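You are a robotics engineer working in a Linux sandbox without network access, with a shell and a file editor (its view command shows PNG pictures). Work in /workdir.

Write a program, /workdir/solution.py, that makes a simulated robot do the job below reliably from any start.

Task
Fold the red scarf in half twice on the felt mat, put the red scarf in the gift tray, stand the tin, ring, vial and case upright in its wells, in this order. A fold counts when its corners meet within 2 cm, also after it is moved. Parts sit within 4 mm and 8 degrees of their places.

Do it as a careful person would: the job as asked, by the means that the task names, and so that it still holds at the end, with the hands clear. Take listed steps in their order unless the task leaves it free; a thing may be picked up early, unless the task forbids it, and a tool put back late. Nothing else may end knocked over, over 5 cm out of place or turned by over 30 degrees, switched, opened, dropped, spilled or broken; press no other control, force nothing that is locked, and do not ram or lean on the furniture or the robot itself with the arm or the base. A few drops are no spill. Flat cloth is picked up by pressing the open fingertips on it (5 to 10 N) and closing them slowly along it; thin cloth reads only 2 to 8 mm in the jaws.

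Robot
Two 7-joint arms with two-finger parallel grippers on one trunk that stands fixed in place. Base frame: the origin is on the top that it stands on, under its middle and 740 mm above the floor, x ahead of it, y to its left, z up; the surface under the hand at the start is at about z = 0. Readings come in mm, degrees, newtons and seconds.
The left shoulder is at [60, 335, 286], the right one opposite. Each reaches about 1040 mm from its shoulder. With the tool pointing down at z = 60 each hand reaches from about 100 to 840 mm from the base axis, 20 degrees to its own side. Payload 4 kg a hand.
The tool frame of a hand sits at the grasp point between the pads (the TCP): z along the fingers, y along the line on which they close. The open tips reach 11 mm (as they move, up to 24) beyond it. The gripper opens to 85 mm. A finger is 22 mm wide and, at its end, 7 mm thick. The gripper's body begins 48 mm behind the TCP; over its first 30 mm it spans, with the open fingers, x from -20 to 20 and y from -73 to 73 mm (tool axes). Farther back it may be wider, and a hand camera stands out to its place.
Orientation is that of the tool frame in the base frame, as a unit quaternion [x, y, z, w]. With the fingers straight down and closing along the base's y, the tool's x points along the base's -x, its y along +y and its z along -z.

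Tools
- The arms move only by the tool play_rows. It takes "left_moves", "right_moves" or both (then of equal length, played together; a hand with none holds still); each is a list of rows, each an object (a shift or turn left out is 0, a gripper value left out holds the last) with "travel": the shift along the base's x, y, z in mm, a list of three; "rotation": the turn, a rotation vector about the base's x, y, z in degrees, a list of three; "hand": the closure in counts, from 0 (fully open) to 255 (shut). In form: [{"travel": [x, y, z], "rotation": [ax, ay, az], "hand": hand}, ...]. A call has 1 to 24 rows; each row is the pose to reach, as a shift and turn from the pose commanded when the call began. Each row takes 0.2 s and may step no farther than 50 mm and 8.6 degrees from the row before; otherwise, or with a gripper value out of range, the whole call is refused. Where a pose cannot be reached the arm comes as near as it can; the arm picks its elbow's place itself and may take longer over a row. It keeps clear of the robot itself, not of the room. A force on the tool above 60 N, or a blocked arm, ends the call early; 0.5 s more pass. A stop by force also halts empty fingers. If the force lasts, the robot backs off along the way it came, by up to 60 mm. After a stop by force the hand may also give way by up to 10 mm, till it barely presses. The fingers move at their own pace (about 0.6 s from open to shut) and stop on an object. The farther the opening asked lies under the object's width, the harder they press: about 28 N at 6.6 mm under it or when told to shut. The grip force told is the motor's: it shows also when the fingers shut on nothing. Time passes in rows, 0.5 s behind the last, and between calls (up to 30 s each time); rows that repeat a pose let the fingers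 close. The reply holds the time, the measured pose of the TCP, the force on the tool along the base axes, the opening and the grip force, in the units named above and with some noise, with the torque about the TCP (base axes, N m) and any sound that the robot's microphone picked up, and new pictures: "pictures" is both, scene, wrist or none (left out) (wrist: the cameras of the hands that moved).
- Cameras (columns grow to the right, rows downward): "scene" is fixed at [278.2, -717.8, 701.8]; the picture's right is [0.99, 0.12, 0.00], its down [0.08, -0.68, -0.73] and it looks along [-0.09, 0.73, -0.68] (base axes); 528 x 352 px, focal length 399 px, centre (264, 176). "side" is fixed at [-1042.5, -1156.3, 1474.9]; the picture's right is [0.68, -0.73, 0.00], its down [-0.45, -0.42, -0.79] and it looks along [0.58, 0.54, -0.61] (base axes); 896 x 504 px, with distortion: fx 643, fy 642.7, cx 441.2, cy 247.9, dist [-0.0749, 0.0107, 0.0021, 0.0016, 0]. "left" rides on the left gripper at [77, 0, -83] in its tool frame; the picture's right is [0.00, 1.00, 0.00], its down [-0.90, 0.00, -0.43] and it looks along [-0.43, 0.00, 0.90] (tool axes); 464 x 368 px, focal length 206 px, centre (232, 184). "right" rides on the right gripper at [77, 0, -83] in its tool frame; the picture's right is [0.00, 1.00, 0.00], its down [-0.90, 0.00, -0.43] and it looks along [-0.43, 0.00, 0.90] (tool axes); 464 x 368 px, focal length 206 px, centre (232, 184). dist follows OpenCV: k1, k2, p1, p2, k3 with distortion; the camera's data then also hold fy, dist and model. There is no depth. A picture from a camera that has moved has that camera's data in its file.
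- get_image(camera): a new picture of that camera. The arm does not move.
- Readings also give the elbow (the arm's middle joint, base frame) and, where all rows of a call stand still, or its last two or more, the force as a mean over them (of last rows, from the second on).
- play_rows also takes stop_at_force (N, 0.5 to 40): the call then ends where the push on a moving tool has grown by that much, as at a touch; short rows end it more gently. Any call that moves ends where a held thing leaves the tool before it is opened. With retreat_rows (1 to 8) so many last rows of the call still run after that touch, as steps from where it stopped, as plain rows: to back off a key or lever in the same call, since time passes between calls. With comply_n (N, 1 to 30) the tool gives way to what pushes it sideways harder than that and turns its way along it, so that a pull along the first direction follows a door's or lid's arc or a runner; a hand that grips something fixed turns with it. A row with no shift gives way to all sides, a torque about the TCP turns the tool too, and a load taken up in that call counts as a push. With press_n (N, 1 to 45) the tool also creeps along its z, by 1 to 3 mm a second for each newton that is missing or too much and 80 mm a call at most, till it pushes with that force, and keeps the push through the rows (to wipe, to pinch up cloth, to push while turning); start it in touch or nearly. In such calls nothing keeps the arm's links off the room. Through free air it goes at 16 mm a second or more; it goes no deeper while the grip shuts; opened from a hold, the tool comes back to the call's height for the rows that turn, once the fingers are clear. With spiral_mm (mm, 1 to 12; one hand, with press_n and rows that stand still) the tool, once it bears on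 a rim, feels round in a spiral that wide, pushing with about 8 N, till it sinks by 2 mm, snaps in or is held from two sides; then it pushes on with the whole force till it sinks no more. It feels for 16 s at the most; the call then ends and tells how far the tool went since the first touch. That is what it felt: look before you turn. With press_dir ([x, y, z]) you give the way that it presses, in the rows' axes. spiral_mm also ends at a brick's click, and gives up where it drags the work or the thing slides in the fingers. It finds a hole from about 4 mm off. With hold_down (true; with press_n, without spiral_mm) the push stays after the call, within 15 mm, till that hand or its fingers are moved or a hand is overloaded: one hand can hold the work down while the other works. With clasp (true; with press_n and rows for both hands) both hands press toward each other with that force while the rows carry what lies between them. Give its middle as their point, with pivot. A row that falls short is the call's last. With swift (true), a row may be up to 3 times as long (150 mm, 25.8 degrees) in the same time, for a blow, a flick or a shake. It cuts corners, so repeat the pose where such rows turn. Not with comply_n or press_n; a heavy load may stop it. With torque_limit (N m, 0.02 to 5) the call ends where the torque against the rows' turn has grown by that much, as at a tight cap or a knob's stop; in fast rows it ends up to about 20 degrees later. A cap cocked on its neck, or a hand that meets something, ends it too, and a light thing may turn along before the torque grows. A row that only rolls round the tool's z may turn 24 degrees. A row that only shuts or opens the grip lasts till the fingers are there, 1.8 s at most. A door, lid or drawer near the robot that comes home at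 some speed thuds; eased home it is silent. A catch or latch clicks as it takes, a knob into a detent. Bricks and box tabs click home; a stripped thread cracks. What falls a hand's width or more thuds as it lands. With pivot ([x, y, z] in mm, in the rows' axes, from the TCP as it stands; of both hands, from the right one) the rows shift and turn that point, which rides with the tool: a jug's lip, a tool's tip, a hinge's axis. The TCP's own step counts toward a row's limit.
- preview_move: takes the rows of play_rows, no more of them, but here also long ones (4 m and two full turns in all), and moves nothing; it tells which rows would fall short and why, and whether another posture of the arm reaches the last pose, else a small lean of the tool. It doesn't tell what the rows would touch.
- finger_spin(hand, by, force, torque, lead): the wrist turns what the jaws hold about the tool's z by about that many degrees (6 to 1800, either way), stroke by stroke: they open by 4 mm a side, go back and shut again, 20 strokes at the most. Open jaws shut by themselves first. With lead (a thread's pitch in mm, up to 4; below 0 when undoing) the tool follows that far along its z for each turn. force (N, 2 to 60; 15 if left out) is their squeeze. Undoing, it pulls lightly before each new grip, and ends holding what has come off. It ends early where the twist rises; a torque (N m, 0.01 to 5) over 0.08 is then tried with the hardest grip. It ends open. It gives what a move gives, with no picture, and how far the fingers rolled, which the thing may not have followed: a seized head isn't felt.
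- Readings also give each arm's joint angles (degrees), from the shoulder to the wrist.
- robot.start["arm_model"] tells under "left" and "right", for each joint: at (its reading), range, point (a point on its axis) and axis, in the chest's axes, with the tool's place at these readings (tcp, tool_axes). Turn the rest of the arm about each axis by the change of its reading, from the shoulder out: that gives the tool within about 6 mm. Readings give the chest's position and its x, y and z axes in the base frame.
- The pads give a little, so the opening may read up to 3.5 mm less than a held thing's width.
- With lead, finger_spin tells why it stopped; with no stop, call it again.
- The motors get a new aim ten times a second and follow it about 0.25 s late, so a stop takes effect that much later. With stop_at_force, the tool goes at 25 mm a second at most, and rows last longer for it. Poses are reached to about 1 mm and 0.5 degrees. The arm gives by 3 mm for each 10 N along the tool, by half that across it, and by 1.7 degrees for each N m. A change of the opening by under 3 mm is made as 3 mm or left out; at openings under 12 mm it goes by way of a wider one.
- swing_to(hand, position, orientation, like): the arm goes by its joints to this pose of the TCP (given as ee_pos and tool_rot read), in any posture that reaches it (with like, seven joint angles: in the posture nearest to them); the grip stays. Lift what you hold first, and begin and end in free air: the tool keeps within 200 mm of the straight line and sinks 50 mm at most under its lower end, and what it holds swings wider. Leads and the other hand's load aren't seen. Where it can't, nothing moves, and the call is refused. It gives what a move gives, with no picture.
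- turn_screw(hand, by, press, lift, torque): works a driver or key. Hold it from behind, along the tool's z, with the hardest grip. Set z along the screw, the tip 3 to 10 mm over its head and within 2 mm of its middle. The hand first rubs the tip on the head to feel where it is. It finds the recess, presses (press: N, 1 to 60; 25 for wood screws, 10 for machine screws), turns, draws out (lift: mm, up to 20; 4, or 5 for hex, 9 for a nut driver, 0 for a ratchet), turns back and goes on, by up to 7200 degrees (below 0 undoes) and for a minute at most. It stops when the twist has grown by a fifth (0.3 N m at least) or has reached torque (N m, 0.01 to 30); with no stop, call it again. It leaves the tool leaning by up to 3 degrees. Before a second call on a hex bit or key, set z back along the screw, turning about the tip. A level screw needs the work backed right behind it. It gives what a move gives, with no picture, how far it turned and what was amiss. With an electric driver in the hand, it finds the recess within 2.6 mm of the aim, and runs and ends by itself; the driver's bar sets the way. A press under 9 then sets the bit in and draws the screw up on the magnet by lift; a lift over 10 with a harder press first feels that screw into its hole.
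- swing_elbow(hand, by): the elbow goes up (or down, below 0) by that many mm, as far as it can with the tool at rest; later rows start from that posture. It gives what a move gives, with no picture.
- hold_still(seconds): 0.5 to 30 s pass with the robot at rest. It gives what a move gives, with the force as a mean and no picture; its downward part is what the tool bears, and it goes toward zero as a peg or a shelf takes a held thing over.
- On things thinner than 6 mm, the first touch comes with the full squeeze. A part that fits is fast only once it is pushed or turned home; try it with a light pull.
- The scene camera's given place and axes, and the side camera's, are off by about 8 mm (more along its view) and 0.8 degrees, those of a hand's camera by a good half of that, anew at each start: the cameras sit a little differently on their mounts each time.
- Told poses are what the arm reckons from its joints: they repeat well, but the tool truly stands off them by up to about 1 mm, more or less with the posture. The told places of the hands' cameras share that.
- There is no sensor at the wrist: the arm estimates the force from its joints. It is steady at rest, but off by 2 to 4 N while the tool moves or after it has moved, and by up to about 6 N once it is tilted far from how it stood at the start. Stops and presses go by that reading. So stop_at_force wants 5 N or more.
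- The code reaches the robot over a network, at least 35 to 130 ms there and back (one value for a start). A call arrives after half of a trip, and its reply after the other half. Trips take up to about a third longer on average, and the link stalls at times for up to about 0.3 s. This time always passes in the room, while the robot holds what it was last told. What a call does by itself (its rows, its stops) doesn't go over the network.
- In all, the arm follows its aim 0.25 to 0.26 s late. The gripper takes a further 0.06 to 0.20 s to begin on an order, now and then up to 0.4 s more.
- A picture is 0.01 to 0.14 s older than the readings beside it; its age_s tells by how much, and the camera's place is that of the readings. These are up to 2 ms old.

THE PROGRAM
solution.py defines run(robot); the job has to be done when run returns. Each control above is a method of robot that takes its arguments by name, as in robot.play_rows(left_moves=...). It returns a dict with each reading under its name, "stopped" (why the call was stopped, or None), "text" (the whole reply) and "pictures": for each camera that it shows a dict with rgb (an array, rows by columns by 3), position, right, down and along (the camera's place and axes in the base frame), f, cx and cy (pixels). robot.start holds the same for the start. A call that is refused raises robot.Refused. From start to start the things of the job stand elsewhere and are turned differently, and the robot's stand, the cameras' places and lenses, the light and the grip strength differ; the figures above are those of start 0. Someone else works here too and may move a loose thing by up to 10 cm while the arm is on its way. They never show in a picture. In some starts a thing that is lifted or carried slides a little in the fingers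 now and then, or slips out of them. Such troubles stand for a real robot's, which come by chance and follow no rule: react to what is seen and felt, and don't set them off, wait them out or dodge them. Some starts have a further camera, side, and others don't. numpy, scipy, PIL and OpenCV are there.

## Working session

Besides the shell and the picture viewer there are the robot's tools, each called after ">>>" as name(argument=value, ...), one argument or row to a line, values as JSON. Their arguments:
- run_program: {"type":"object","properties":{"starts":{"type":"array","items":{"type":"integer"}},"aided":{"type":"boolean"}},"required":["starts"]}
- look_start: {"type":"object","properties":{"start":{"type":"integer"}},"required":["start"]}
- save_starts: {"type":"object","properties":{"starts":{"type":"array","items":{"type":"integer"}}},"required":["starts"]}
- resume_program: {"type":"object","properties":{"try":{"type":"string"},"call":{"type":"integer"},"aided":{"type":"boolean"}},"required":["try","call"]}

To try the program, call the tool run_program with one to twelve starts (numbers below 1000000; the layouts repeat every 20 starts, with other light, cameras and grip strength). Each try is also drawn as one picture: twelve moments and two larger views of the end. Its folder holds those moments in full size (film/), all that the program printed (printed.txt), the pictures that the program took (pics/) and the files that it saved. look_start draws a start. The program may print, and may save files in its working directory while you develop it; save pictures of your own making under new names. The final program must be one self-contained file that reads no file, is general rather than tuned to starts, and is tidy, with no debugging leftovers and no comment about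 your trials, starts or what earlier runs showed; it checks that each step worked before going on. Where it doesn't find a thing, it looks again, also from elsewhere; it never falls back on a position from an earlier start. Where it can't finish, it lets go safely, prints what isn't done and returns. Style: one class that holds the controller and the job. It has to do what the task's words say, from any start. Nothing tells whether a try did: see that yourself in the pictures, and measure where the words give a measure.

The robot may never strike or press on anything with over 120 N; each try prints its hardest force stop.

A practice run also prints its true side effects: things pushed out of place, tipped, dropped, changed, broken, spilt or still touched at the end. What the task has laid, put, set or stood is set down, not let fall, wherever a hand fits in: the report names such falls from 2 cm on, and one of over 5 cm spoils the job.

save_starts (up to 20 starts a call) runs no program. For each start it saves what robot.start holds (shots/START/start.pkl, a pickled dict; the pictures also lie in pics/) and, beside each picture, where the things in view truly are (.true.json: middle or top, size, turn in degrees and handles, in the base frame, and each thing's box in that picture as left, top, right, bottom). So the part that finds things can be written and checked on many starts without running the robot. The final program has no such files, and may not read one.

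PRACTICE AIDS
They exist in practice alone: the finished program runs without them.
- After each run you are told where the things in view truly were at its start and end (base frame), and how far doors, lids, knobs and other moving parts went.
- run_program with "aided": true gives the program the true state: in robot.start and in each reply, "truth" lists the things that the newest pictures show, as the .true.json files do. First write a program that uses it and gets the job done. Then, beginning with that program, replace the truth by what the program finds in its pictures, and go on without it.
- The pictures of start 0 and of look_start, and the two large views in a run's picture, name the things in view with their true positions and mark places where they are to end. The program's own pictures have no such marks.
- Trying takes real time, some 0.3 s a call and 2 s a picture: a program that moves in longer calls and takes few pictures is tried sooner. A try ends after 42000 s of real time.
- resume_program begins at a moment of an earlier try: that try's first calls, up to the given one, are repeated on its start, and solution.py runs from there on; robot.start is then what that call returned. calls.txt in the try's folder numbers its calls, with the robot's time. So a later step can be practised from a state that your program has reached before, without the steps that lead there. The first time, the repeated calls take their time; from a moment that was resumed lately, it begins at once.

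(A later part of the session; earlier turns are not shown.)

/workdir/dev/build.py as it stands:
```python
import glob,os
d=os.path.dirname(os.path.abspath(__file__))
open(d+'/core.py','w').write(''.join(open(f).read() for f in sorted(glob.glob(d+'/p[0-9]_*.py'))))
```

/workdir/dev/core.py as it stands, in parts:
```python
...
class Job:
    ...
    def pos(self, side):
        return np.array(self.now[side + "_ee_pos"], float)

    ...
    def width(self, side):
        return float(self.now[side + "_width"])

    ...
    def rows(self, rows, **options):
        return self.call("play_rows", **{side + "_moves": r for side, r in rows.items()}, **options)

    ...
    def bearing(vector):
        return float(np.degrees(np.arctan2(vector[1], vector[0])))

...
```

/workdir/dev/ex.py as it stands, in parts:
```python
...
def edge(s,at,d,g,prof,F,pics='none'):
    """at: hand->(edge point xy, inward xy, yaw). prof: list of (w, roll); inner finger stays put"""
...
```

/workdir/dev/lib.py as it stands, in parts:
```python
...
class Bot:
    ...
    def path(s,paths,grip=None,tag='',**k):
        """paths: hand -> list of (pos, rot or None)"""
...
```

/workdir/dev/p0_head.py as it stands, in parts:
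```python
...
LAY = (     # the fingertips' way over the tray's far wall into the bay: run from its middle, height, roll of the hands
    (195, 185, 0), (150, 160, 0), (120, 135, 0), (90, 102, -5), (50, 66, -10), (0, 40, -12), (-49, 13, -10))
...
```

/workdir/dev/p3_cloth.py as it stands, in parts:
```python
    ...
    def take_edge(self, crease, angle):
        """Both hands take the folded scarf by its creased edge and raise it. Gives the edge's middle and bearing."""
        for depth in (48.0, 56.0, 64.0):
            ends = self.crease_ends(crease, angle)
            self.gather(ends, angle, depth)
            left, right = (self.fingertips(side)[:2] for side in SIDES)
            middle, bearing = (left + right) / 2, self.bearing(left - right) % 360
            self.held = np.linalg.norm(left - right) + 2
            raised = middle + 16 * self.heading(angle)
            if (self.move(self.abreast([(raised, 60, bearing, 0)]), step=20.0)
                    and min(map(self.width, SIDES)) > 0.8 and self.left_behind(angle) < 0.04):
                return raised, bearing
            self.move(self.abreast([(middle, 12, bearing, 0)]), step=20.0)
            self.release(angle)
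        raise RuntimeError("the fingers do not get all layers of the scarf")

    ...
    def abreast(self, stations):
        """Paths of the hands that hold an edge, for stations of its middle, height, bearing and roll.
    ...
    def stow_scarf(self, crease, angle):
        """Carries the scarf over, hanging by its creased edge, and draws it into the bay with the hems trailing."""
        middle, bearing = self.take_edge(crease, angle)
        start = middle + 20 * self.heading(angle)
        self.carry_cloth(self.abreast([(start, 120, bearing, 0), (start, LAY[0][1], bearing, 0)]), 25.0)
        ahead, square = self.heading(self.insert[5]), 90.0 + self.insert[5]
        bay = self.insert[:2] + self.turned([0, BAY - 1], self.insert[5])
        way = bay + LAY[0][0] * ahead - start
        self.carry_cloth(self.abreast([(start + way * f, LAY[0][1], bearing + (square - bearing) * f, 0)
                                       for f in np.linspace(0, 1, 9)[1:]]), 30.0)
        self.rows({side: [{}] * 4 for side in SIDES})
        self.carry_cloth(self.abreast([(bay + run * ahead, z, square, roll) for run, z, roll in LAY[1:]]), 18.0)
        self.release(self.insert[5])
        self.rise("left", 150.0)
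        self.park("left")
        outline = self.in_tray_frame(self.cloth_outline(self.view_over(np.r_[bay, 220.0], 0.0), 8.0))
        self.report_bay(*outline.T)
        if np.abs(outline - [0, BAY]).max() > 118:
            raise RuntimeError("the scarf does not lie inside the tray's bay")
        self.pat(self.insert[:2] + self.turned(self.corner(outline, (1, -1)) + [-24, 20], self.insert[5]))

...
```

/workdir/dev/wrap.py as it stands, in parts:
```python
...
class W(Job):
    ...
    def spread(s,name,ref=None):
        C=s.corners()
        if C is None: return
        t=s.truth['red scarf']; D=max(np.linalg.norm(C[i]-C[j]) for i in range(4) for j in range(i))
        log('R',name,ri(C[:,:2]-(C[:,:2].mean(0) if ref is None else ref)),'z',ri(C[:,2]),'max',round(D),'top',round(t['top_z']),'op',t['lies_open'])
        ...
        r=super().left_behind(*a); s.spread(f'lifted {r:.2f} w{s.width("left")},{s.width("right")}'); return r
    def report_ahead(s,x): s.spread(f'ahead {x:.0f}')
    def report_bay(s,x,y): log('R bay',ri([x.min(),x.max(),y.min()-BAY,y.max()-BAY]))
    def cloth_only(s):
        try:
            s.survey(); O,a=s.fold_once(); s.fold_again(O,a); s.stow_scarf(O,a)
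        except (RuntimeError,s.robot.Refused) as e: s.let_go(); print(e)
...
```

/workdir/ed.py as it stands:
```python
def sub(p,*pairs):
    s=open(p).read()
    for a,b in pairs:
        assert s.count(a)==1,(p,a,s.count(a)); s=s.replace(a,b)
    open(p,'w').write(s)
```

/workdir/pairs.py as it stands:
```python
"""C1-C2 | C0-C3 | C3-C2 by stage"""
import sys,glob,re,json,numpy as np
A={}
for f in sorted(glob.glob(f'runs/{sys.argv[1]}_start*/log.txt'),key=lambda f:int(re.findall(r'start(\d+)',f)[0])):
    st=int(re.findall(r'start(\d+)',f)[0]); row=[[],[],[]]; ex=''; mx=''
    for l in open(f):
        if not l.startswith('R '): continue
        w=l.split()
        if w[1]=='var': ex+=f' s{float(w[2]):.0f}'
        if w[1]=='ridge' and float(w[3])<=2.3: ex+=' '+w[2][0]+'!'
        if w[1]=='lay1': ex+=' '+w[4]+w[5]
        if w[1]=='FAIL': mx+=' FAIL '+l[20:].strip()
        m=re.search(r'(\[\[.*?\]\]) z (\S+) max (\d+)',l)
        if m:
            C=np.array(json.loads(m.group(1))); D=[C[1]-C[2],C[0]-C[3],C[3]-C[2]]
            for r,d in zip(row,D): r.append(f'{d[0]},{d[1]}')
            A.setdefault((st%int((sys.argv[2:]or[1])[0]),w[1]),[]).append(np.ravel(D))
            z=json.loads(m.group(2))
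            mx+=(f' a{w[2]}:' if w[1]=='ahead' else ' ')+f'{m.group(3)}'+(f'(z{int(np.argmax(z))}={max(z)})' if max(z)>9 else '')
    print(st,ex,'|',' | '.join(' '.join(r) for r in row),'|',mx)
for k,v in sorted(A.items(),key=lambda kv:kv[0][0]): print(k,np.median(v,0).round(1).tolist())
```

View /workdir/t1.png

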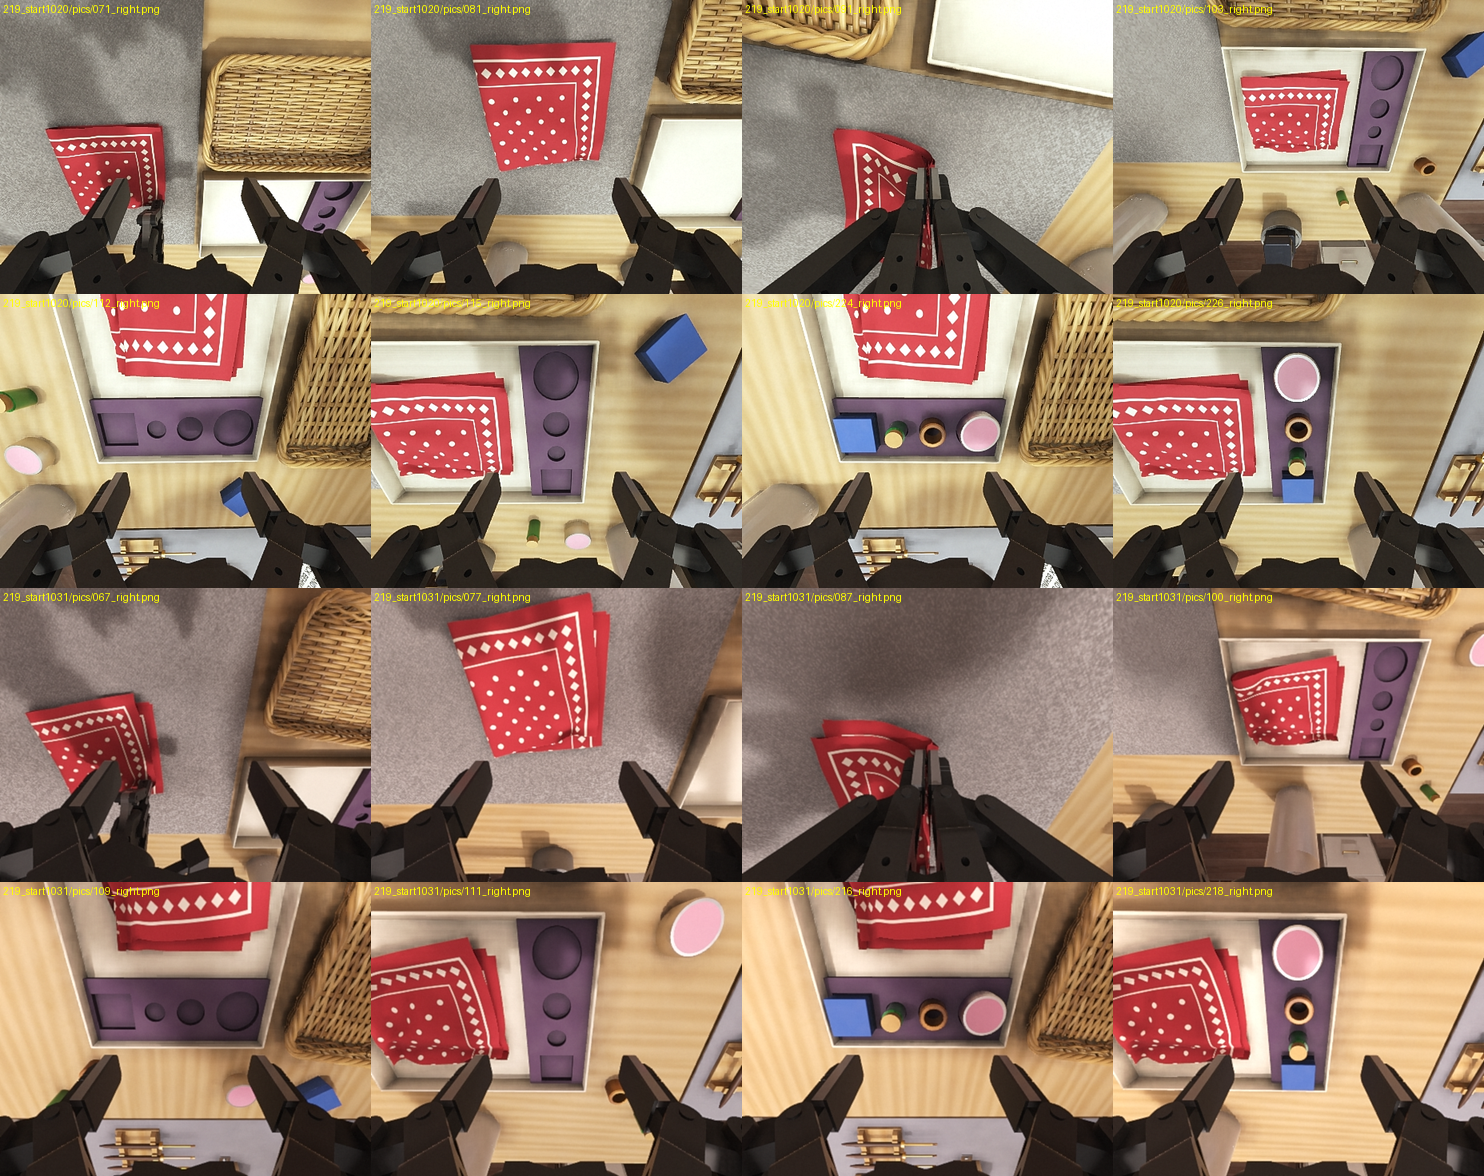

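```bash
cd /workdir; python3 pairs.py 217; python3 pairs.py 218; cat > solution.py <<'E'
import sys; sys.path.insert(0,'/workdir/dev')
from wrap import *
def run(robot): W(robot).cloth_only()
E
cat tr.py; cat cs.py; cat flipv.py
```

```text
290  s20 [-3,2][-2,2] | -327,4 -2,2 -1,3 3,5 10,12 11,12 | -325,5 14,6 9,5 12,7 9,1 10,1 | 2,360 -22,-20 -22,-20 -20,-18 -23,-16 -23,-16 |  487 29 31 33 43(z0=10) 44(z0=10)
291  s28 [0,-2][-9,-1] | -326,-1 -6,-1 -4,0 -4,0 -4,2 -2,2 | -330,0 3,-2 1,-4 7,-1 8,0 7,0 | 0,360 0,3 -2,2 0,4 2,5 3,5 |  488 9 4 11 13 12
292  s31 [-1,0][-3,0] | -328,0 -1,1 -1,0 -2,0 -3,6 -3,5 | -327,0 3,1 -1,0 -3,0 0,-2 0,0 | -1,360 -3,-3 -5,-4 -5,-4 -7,-2 -7,-3 |  487 5 7 9 10 9
293  s22 [-2,2][-2,1] | -330,2 -1,1 -1,2 -1,2 0,10 0,10 | -330,2 7,3 2,1 2,2 0,2 0,2 | 0,360 -3,0 -4,0 -2,0 -4,2 -4,2 |  490 8 5 5 9(z0=11) 9(z0=11)
294  s20 [-10,6][1,6] | -320,4 3,8 4,8 3,7 4,10 4,11 | -324,4 3,-1 -4,-5 -2,-5 1,-2 1,-2 | 6,360 -1,6 0,5 -2,5 -3,4 -3,5 |  484 9 11 11 12(z0=10) 12(z0=10)
295  s28 [0,0][-2,0] | -329,0 0,2 0,2 0,2 2,6 2,5 | -330,0 3,-1 1,-2 0,-1 2,-2 2,-4 | 0,360 -10,-8 -8,-4 -8,-6 -10,-6 -10,-5 |  488 14 12 12 18 18
296  s26 [0,2][-1,2] | -327,0 -1,2 0,2 -1,2 -6,6 -7,7 | -326,0 11,8 7,4 10,5 6,2 6,2 | -2,360 -15,-14 -14,-15 -13,-15 -16,-16 -14,-14 |  488 21 22 21 28(z0=23) 22
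297  s29 [0,2][-2,2] | -324,2 -2,2 0,3 -2,4 12,15 12,15 | -332,2 -2,-4 -2,-10 2,-5 1,-8 0,-9 | 4,360 2,-8 -2,-9 0,-8 -1,-3 0,-3 |  488 14 22 17 29 30
298  s32 [0,-1][-11,0] | -323,0 -5,2 -3,0 -3,2 0,6 0,6 | -326,0 -2,-1 -3,-4 -1,-2 0,-1 0,-1 | -2,360 14,11 13,10 14,12 16,12 16,12 |  487 21 19 20 20 20
299  s26 [1,-1][-2,1] | -329,2 -1,2 -1,2 -1,2 1,4 1,4 | -314,2 2,-2 0,-3 3,-1 2,-4 3,-3 | -7,360 -1,-2 -4,-5 1,-1 1,2 2,2 |  484 13(z0=14) 14(z0=13) 13(z0=14) 15(z0=20) 14(z0=17)
302  s36 [2,-2][-5,-2] | -327,0 -4,0 -2,1 -2,1 2,6 2,8 | -328,0 6,0 4,-1 2,0 5,0 6,0 | -1,360 -13,0 -12,-2 -8,-2 -10,-1 -10,0 |  488 13 13 9 14 14
309  s33 [-5,3][-1,3] | -328,4 1,3 1,4 0,4 1,8 1,8 | -324,4 4,0 -2,-4 -5,-3 0,-2 0,-2 | 2,360 -4,2 -3,2 -2,1 -6,1 -6,1 |  487 5 9 9 11 11
(0, 'pinched') [-327.0, 1.0, -326.5, 1.0, 0.0, 360.0]
(0, 'flip') [-1.0, 2.0, 3.0, -0.5, -3.0, -1.0]
(0, 'shut') [-1.0, 2.0, 0.5, -2.5, -4.0, -3.0]
(0, 'lifted') [-1.0, 2.0, 2.0, -1.0, -2.0, -1.5]
(0, 'laid') [1.0, 6.0, 1.5, -1.5, -5.0, 0.0]
(0, 'tray') [1.0, 7.5, 1.5, -0.5, -5.0, 0.5]
272  s18 [0,-1][-7,0] | -2,3 -2,3 -1,4 3,8 3,8 | 0,-2 4,0 3,-2 4,-2 4,-2 | 7,2 8,2 11,5 9,4 9,4 |  a1:10 14 15 13 13
282  s20 [0,0][-3,0] | -1,1 -2,2 -1,1 2,2 10,10 10,11 | 4,-1 2,-2 5,0 2,-1 5,0 6,0 | 3,2 0,0 0,-1 10,5 7,5 8,6 |  a4:8 a-0:5 6 13 14 15
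290  s18 [-2,-2][-9,-2] | -6,0 -4,0 -6,1 -4,1 -3,3 -3,3 | -3,-4 -4,-4 -2,-2 0,-2 -1,-2 0,-2 | 17,22 4,10 4,9 0,8 -2,6 -2,6 |  a15:32(z0=12) a1:12(z0=12) 14(z0=13) 11(z0=12) 10(z0=14) 9(z0=13)
296  s26 [-2,0][-11,-1] | -8,0 -8,0 -7,1 -7,0 -1,6 -1,6 | 5,1 6,1 8,3 6,-1 6,2 7,2 | 5,7 -3,1 1,2 0,3 3,4 3,4 |  a7:20 a0:11 16 13 16(z0=16) 15(z0=14)
297  s30 [0,0][-4,0] | -2,2 -2,2 -2,2 -2,2 1,6 1,5 | 9,3 9,2 11,2 5,0 4,-1 4,-2 | 9,5 -8,-10 -9,-10 -6,-7 -7,-5 -7,-5 |  a16:23(z0=13) a-1:13 13 10 14(z0=11) 14(z0=11)
298  s32 [-5,2][-10,2] | -7,3 -6,4 -5,4 -5,4 | -4,-5 -3,-4 6,3 6,3 | 17,15 3,2 7,6 7,6 |  a14:27 a-0:9 19 19 FAIL the hands cannot get at the scarf's crease
300  s14 [2,2][-3,0] | -3,1 -2,1 -3,1 -2,2 2,6 2,6 | 1,-4 1,-4 3,-3 1,-3 1,-5 2,-6 | 7,11 2,6 2,7 1,7 2,7 2,8 |  a6:14 a-1:6 9 7 7 8
301  s24 r! [11,1][4,1] | 3,3 6,5 6,5 7,6 10,9 9,9 | 16,2 15,0 17,2 17,5 25,6 25,6 | 3,17 -9,7 -9,6 -12,6 -15,8 -15,8 |  a15:27(z3=15) a-0:19(z3=14) 18(z3=13) 20 27(z3=15) 26(z3=13)
303  s17 [-10,5][1,4] | 2,6 2,5 1,5 0,5 3,7 3,7 | 1,-14 0,-13 3,-11 3,-7 4,-5 5,-4 | 13,20 4,12 4,13 1,9 3,9 2,8 |  a10:23 a1:13 14 9 10 8
306  s34 [-3,0][-4,0] | -2,1 -2,2 -2,1 -2,1 -2,4 -2,3 | 33,-38 32,-37 34,-37 32,-46 27,-20 24,-24 | -22,51 -29,48 -28,48 -26,48 -25,24 -19,22 |  a9:56(z3=11) a1:57(z3=12) 56(z3=12) 56 36(z3=18) 34
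307  s20 [-3,-2][-9,2] | -8,3 -7,2 -8,3 -8,0 -2,12 -2,11 | 4,4 4,2 6,4 0,0 -1,2 0,2 | 14,13 1,2 1,3 0,4 2,4 2,3 |  a12:31(z0=15) a1:14(z0=10) 16 9 12 11
315  s35 [-6,4][1,3] | 1,5 2,5 0,6 1,5 6,14 6,14 | -4,-6 -2,-6 0,-6 0,-6 4,-3 4,-2 | 12,5 0,-5 0,-4 2,-5 -2,-7 -2,-6 |  a10:13 a0:17 15 16 25(z0=12) 24(z0=11)
(0, 'ahead') [-2.0, 2.0, 2.0, -4.0, 3.0, 7.0]
(0, 'flip') [-2.0, 2.5, 5.5, 0.0, 1.0, 4.5]
(0, 'lifted') [-2.0, 2.0, 3.0, -2.0, 0.0, 5.0]
(0, 'laid') [2.0, 7.0, 4.0, -2.0, 2.0, 5.0]
(0, 'tray') [1.5, 6.5, 4.5, -2.0, 2.0, 6.0]
"""corner tracks relative to the first line: python3 tr.py RUN_START regex"""
import sys,re,json,numpy as np
ref=None
for l in open(f'runs/{sys.argv[1]}/log.txt'):
    m=re.match(r'\[(\d+) (\w+)',l); s=re.search(r' S(\[\[.*?\]\])',l)
    if not m or not re.search(sys.argv[2],m.group(2)): continue
    hands=' '.join(f'{h}z{z} F{f} w{w}' for h,z,f,w in re.findall(r' ([lr])\[[^,]*,[^,]*,([^\]]*)\] F(\S+) w(\S+)',l))
    c=''
    if s:
        C=np.array(json.loads(s.group(1)))
        if ref is None: ref=C[:,:2].mean(0).round()
        C[:,:2]-=ref.astype(int); c=str(C.tolist()).replace(' ','')
    print(m.group(1),m.group(2)[:6],hands,c,l.split(' q[')[-1].split(']',1)[-1].split(' S[')[0][:90].strip() if 'stop' in l else '')
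"""compact cloth summary: differences C1-C2, C0-C3, top pair - bottom pair"""
import sys,glob,re,json,numpy as np
T=[]
for f in sorted(glob.glob(f'runs/{sys.argv[1]}_start*/log.txt'),key=lambda f:int(re.findall(r'start(\d+)',f)[0])):
    out=re.findall(r'start(\d+)',f)[0]
    for l in open(f):
        if not l.startswith('R '): continue
        w=l.split()
        if w[1]=='var': out+=f' s{float(w[2]):.0f}'
        if w[1]=='ridge': out+=f' {w[2][0]}{w[3]}'
        if w[1]=='lay1': out+=' '+w[2]+w[4]+w[5]
        if w[1]=='FAIL': out+=' FAIL '+l[20:].strip()
        if w[1]=='bay': out+=' bay'+w[2]
        m=re.search(r'(\[\[.*?\]\]) z (\S+) max (\d+)',l)
        if m and w[1] in sys.argv[2:]+['flip','tray']:
            C=np.array(json.loads(m.group(1))); C=C-C.mean(0)
            out+=f"\n    {' '.join(l[2:l.index('[[')].split()[:3])[:22] if w[1]!='flip' else 'flip'} {str(C.round().astype(int).tolist()).replace(' ','')} z{max(json.loads(m.group(2)))} ={m.group(3)}" if w[1]!='tray' else f" -> {str(C.round().astype(int).tolist()).replace(' ','')} z{max(json.loads(m.group(2)))} =={m.group(3)}"
            if w[1]=='tray': T.append(np.r_[C.ravel(),int(m.group(3))])
    print(out)
T=np.array(T); print('median',np.median(T,0).round(1),'spreads',sorted(T[:,-1].astype(int).tolist()))
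"""rectified views after the flip: python3 flipv.py RUN [starts]"""
import glob,numpy as np,cv2,pickle,re,sys
sys.path.insert(0,'dev')
from PIL import Image,ImageDraw
from core import Job
ims=[]; S=1.45
for d in sorted(glob.glob(f'runs/{sys.argv[1]}_start*')):
    if sys.argv[2:] and d.split('start')[1] not in sys.argv[2:]: continue
    fs=sorted(glob.glob(d+'/v*_outline_from_right.png'))
    if len(fs)<2: continue
    f=fs[1]; p=pickle.load(open(f[:-3]+'pkl','rb')); p['rgb']=np.array(Image.open(f))
    v=Job.mounted(Job.develop(p),p['mount']); C=np.array(p['truth']['red scarf']['own_corners']); c=C[2]
    gx,gy=np.meshgrid(c[0]+30-np.arange(340)/S,c[1]+200-np.arange(340)/S,indexing='ij')
    px=Job.project(v,np.dstack([gx,gy,np.full(gx.shape,4.)])).astype(np.float32)
    im=Image.fromarray(cv2.remap(p['rgb'],px[...,0],px[...,1],cv2.INTER_CUBIC)); D=ImageDraw.Draw(im)
    for i,k in enumerate(C): u,w=(c[1]+200-k[1])*S,(c[0]+30-k[0])*S; D.ellipse([u-2,w-2,u+2,w+2],fill=['blue','green','black','yellow'][i])
    D.text((2,2),d[5:],fill=(0,0,255)); ims.append(im)
n=4; W=Image.new('RGB',(340*n,340*((len(ims)+n-1)//n)))
for i,im in enumerate(ims): W.paste(im,(340*(i%n),340*(i//n)))
W.save('t1.png')
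```

```bash
cd /workdir; for r in 217_start297 217_start290 218_start282 218_start315 218_start300 217_start291; do echo $r; python3 tr.py $r 'gather|shut|take_edge|left_behind|stow|release' | cut -c1-190 | tail -13; done
```

```text
217_start297
62 gather lz29.8 F[-2,-1,6] w6.4 rz27.8 F[-1,1,8] w6.4 [[74,-213,4],[77,-191,3],[77,-194,4],[76,-204,4]] 
63 shut lz30.1 F[-2,0,7] w2.0 rz27.9 F[-1,1,7] w2.4 [[73,-213,3],[77,-191,3],[77,-194,4],[75,-203,3]] 
64 take_e lz80.2 F[2,-2,1] w2.0 rz79.0 F[1,4,-1] w2.4 [[76,-207,4],[72,-190,3],[73,-194,4],[73,-202,4]] 
65 left_b rz78.7 F[1,4,-1] w2.4  
66 stow_s lz208.6 F[0,0,-1] w2.0 rz208.9 F[0,1,0] w2.4 [[-5,-221,67],[-26,-197,47],[-18,-213,60],[0,-213,65]] 
67 stow_s lz207.0 F[1,-1,0] w2.0 rz209.1 F[1,1,-1] w2.4 [[87,-484,66],[75,-458,46],[80,-474,60],[92,-478,64]] 
68 stow_s lz207.2 F[1,0,0] w2.0 rz208.9 F[1,1,-1] w2.4 [[86,-484,66],[72,-457,46],[76,-473,60],[91,-478,64]] 
69 stow_s lz35.5 F[1,-1,0] w2.0 rz36.3 F[2,2,-1] w2.4 [[-39,-483,7],[-26,-457,4],[-38,-472,4],[-39,-476,6]] 
70 releas lz35.5 F[2,-2,0] w32.0 rz36.3 F[2,0,1] w31.6 [[-38,-481,7],[-26,-455,4],[-38,-470,4],[-39,-473,5]] 
71 releas lz106.2 F[2,-2,-1] w32.0 rz107.0 F[2,2,0] w31.6 [[-38,-481,7],[-26,-455,4],[-38,-470,4],[-39,-473,5]] 
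72 stow_s lz149.4 F[2,-1,0] w32.0  
74 stow_s rz219.9 F[1,2,0] w84.8  
75 stow_s rz219.7 F[1,2,0] w84.8  
217_start290
62 gather lz30.0 F[-4,-1,9] w4.8 rz28.2 F[-4,-1,8] w4.4 [[67,-215,4],[79,-196,3],[79,-199,4],[57,-219,3]] 
63 shut lz29.8 F[-3,-1,8] w2.0 rz28.1 F[-2,0,8] w2.0 [[66,-214,4],[78,-196,3],[79,-199,4],[57,-219,3]] 
64 take_e lz82.0 F[-1,-2,0] w2.0 rz79.3 F[-1,0,1] w2.0 [[62,-213,4],[73,-197,3],[70,-202,3],[50,-220,3]] 
65 left_b rz78.9 F[-1,0,1] w2.0 [[62,-213,4],[73,-197,3],[70,-202,4],[50,-220,3]] 
66 stow_s lz207.0 F[0,-1,0] w2.0 rz209.0 F[0,0,0] w2.0 [[12,-219,73],[-1,-194,42],[4,-206,55],[8,-220,80]] 
67 stow_s lz207.8 F[-1,0,1] w2.0 rz209.8 F[-1,0,0] w2.0 [[109,-489,74],[101,-461,44],[104,-474,57],[105,-490,81]] 
68 stow_s lz207.9 F[-1,0,1] w2.0 rz209.5 F[-1,0,0] w2.0 [[110,-488,74],[98,-460,43],[101,-473,56],[106,-489,81]] 
69 stow_s lz35.5 F[0,-1,-1] w2.0 rz36.4 F[0,1,1] w2.0 [[-48,-490,14],[-22,-461,6],[-32,-474,5],[-56,-491,9]] 
70 releas lz35.4 F[0,-2,-1] w31.6 rz36.5 F[0,0,1] w31.6 [[-49,-493,11],[-25,-466,5],[-35,-478,5],[-58,-494,8]] 
71 releas lz105.7 F[0,-2,0] w31.6 rz106.5 F[0,0,1] w31.6 [[-49,-493,10],[-25,-466,5],[-35,-478,5],[-58,-494,7]] 
72 stow_s lz150.4 F[1,-1,0] w31.6  
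74 stow_s rz220.1 F[0,1,1] w84.8  
75 stow_s rz220.1 F[-1,0,0] w84.8  
218_start282
66 gather lz30.0 F[-4,0,8] w6.8 rz28.2 F[-4,1,9] w6.8 [[95,-200,4],[96,-195,3],[97,-195,4],[97,-196,4]] 
67 shut lz30.2 F[-1,0,8] w2.4 rz28.3 F[-3,2,8] w2.0 [[97,-198,5],[96,-194,3],[97,-195,4],[97,-195,4]] 
68 take_e lz81.0 F[0,-2,1] w2.4 rz80.4 F[1,2,-1] w2.0 [[92,-199,4],[80,-201,3],[79,-203,4],[88,-198,4]] 
69 left_b rz79.8 F[0,2,-1] w2.0 [[91,-199,4],[80,-201,3],[79,-203,4],[88,-198,4]] 
70 stow_s lz207.9 F[1,-2,0] w2.4 rz209.2 F[-1,1,-1] w2.0 [[17,-194,60],[-1,-187,49],[-4,-196,57],[16,-189,56]] 
71 stow_s lz206.9 F[0,0,0] w2.4 rz209.1 F[-1,2,0] w2.0 [[100,-461,59],[83,-452,48],[79,-462,57],[98,-456,55]] 
72 stow_s lz207.3 F[0,0,0] w2.4 rz209.1 F[0,0,0] w2.0 [[97,-460,59],[77,-450,48],[73,-460,57],[94,-455,55]] 
73 stow_s lz35.1 F[0,-2,1] w2.4 rz35.6 F[1,2,1] w2.0 [[-33,-473,11],[-34,-468,5],[-44,-478,5],[-38,-473,10]] 
74 releas lz35.4 F[0,0,1] w31.6 rz36.0 F[0,0,0] w31.6 [[-32,-473,5],[-34,-468,4],[-44,-478,5],[-37,-473,5]] 
75 releas lz105.5 F[-1,-1,0] w31.6 rz106.0 F[-1,1,0] w31.6  
76 stow_s lz150.5 F[1,0,1] w31.6  
78 stow_s rz220.7 F[-1,1,0] w84.8  
79 stow_s rz220.4 F[-1,1,0] w84.8  
218_start315
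65 gather lz30.5 F[-1,-2,8] w6.5 rz28.0 F[-1,0,11] w2.0 [[140,-87,6],[146,-67,3],[145,-73,3],[145,-79,8]] 
66 shut lz30.7 F[0,-1,8] w2.0 rz28.0 F[0,1,10] w2.0 [[138,-88,5],[146,-67,3],[145,-73,3],[145,-79,8]] 
67 take_e lz80.0 F[0,-3,1] w2.0 rz80.9 F[0,0,1] w2.0 [[143,-85,3],[143,-69,3],[142,-74,3],[144,-79,4]] 
68 left_b rz81.1 F[1,0,1] w2.0 [[144,-85,3],[143,-69,3],[142,-74,3],[144,-79,4]] 
69 stow_s lz207.9 F[2,-1,0] w2.0 rz209.1 F[0,3,-1] w2.0 [[88,-97,63],[49,-80,51],[49,-90,57],[74,-93,63]] 
70 stow_s lz206.9 F[1,0,1] w2.0 rz208.8 F[0,1,0] w2.0 [[118,-484,62],[79,-460,48],[78,-471,56],[104,-478,63]] 
71 stow_s lz207.8 F[1,0,1] w2.0 rz208.9 F[0,1,1] w2.0 [[115,-484,61],[79,-460,49],[78,-471,57],[102,-478,62]] 
72 stow_s lz35.5 F[1,-1,1] w2.0 rz35.7 F[1,2,-1] w2.0 [[-30,-478,12],[-25,-454,7],[-31,-468,5],[-35,-475,12]] 
73 releas lz35.4 F[2,0,0] w31.6 rz35.2 F[0,1,0] w32.3 [[-29,-474,12],[-25,-451,8],[-31,-465,6],[-34,-472,12]] 
74 releas lz105.2 F[2,-1,1] w31.6 rz106.2 F[1,1,1] w32.3 [[-29,-475,12],[-25,-451,8],[-31,-465,6],[-33,-472,12]] 
75 stow_s lz150.4 F[2,-1,2] w31.6  
77 stow_s rz220.1 F[1,1,0] w84.7  
78 stow_s rz220.2 F[1,0,0] w84.7  
218_start300
67 gather lz30.3 F[-6,0,8] w5.5 rz28.6 F[-4,-1,8] w7.2 [[80,-193,4],[76,-195,3],[79,-195,3],[80,-188,4]] 
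68 shut lz30.5 F[-5,0,10] w2.9 rz28.6 F[-2,-1,9] w2.4 [[79,-194,4],[76,-195,3],[79,-195,4],[80,-188,4]] 
69 take_e lz80.8 F[-2,0,-2] w2.4 rz78.4 F[1,1,-1] w2.4 [[73,-193,4],[69,-195,3],[71,-197,4],[72,-190,4]] 
70 left_b rz78.4 F[1,1,-1] w2.4 [[73,-193,4],[69,-195,3],[71,-197,4],[72,-190,4]] 
71 stow_s lz206.8 F[-2,1,-1] w2.4 rz209.2 F[1,0,-2] w2.4 [[-1,-201,60],[-9,-200,54],[-8,-206,58],[-8,-197,60]] 
72 stow_s lz207.0 F[-1,2,-1] w2.4 rz208.6 F[0,0,-3] w2.4 [[95,-471,60],[88,-468,54],[87,-474,58],[90,-465,60]] 
73 stow_s lz208.0 F[0,2,-1] w2.4 rz208.5 F[0,0,-3] w2.4 [[92,-470,59],[84,-466,53],[84,-473,58],[85,-464,60]] 
74 stow_s lz35.5 F[1,-1,1] w2.4 rz36.3 F[2,1,0] w2.4 [[-35,-472,5],[-34,-468,4],[-36,-474,4],[-36,-468,5]] 
75 releas lz35.3 F[0,0,0] w32.4 rz36.8 F[0,1,-1] w31.9 [[-34,-472,5],[-35,-468,4],[-37,-474,4],[-35,-467,5]] 
76 releas lz105.6 F[-2,1,-1] w32.4 rz106.6 F[2,-1,-2] w31.9  
77 stow_s lz150.3 F[-1,1,0] w32.4  
79 stow_s rz220.6 F[0,0,1] w85.2  
80 stow_s rz220.5 F[0,0,1] w85.2  
217_start291
62 gather lz30.6 F[-4,0,8] w4.1 rz28.4 F[-4,2,9] w4.3 [[81,-130,4],[79,-128,3],[83,-128,4],[81,-126,4]] 
63 shut lz30.6 F[-2,-1,7] w1.9 rz28.5 F[-4,1,10] w1.9 [[82,-130,5],[79,-128,3],[83,-128,4],[81,-126,4]] 
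64 take_e lz81.0 F[0,-1,0] w1.9 rz80.3 F[-1,2,0] w1.9 [[79,-132,4],[68,-135,3],[72,-135,4],[72,-131,4]] 
65 left_b rz80.0 F[-1,2,0] w1.9 [[79,-132,4],[68,-135,3],[72,-135,4],[72,-131,4]] 
66 stow_s lz208.0 F[0,0,-1] w1.9 rz209.3 F[1,1,-2] w1.9 [[0,-134,58],[-2,-135,60],[0,-136,57],[-1,-131,61]] 
67 stow_s lz207.2 F[0,-2,2] w1.9 rz209.3 F[0,3,0] w1.9 [[88,-470,58],[86,-472,59],[88,-473,56],[88,-468,60]] 
68 stow_s lz207.2 F[0,-1,2] w1.9 rz209.0 F[0,3,0] w1.9 [[94,-471,58],[91,-471,59],[93,-472,57],[93,-468,60]] 
69 stow_s lz35.3 F[1,-1,2] w1.9 rz36.3 F[1,-1,1] w1.9 [[-33,-476,5],[-45,-479,4],[-43,-480,5],[-39,-475,5]] 
70 releas lz35.4 F[1,-1,2] w32.4 rz37.0 F[1,1,-1] w32.1 [[-32,-475,5],[-45,-478,4],[-42,-480,5],[-39,-475,5]] 
71 releas lz105.3 F[0,-1,1] w32.4 rz107.5 F[0,2,-3] w32.1 [[-32,-475,5],[-45,-478,4],[-42,-480,5],[-39,-475,5]] 
72 stow_s lz150.7 F[2,0,0] w32.4  
74 stow_s rz219.1 F[0,0,0] w85.3  
75 stow_s rz218.9 F[0,0,0] w85.3  
```

```bash
cd /workdir; python3 - <<'E'
import sys; sys.path[:0]=['/workdir','/workdir/dev']
from ed import sub
sub('dev/p3_cloth.py',
('''        """Both hands take the folded scarf by its creased edge and raise it. Gives the edge's middle and bearing."""
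        for depth in (48.0, 56.0, 64.0):''','''        """Both hands raise the folded scarf by its creased edge. Gives the hold's middle, bearing and depth."""
        for depth in DEPTHS:'''),
("                return raised, bearing\n","                return raised, bearing, depth\n"),
("middle, bearing = self.take_edge(crease, angle)","middle, bearing, depth = self.take_edge(crease, angle)"),
("self.abreast([(bay + run * ahead, z, square, roll) for run, z, roll in LAY[1:]]), 18.0)",
 "self.abreast([(bay + max(run, depth - 97) * ahead, z, square, roll)\n                                       for run, z, roll in LAY[1:]]), 18.0)"))
sub('dev/p0_head.py',("LAY = (  ","DEPTHS = (60.0, 66.0, 54.0)     # how much of the folded edge is gathered into the jaws, try by try\nLAY = (  "))
sub('dev/wrap.py',("    def report_ahead(s,x)","""    def rows(s,rows,**k):
        o=super().rows(rows,**k)
        if len(rows)==2 and s.held and not getattr(s,'hung',0) and s.pos('right')[2]>190 and s.width('right')<10: s.hung=1; s.spread('hung')
        return o
    def report_ahead(s,x)"""))
E
python3 dev/build.py
```

```text
(no output)
```

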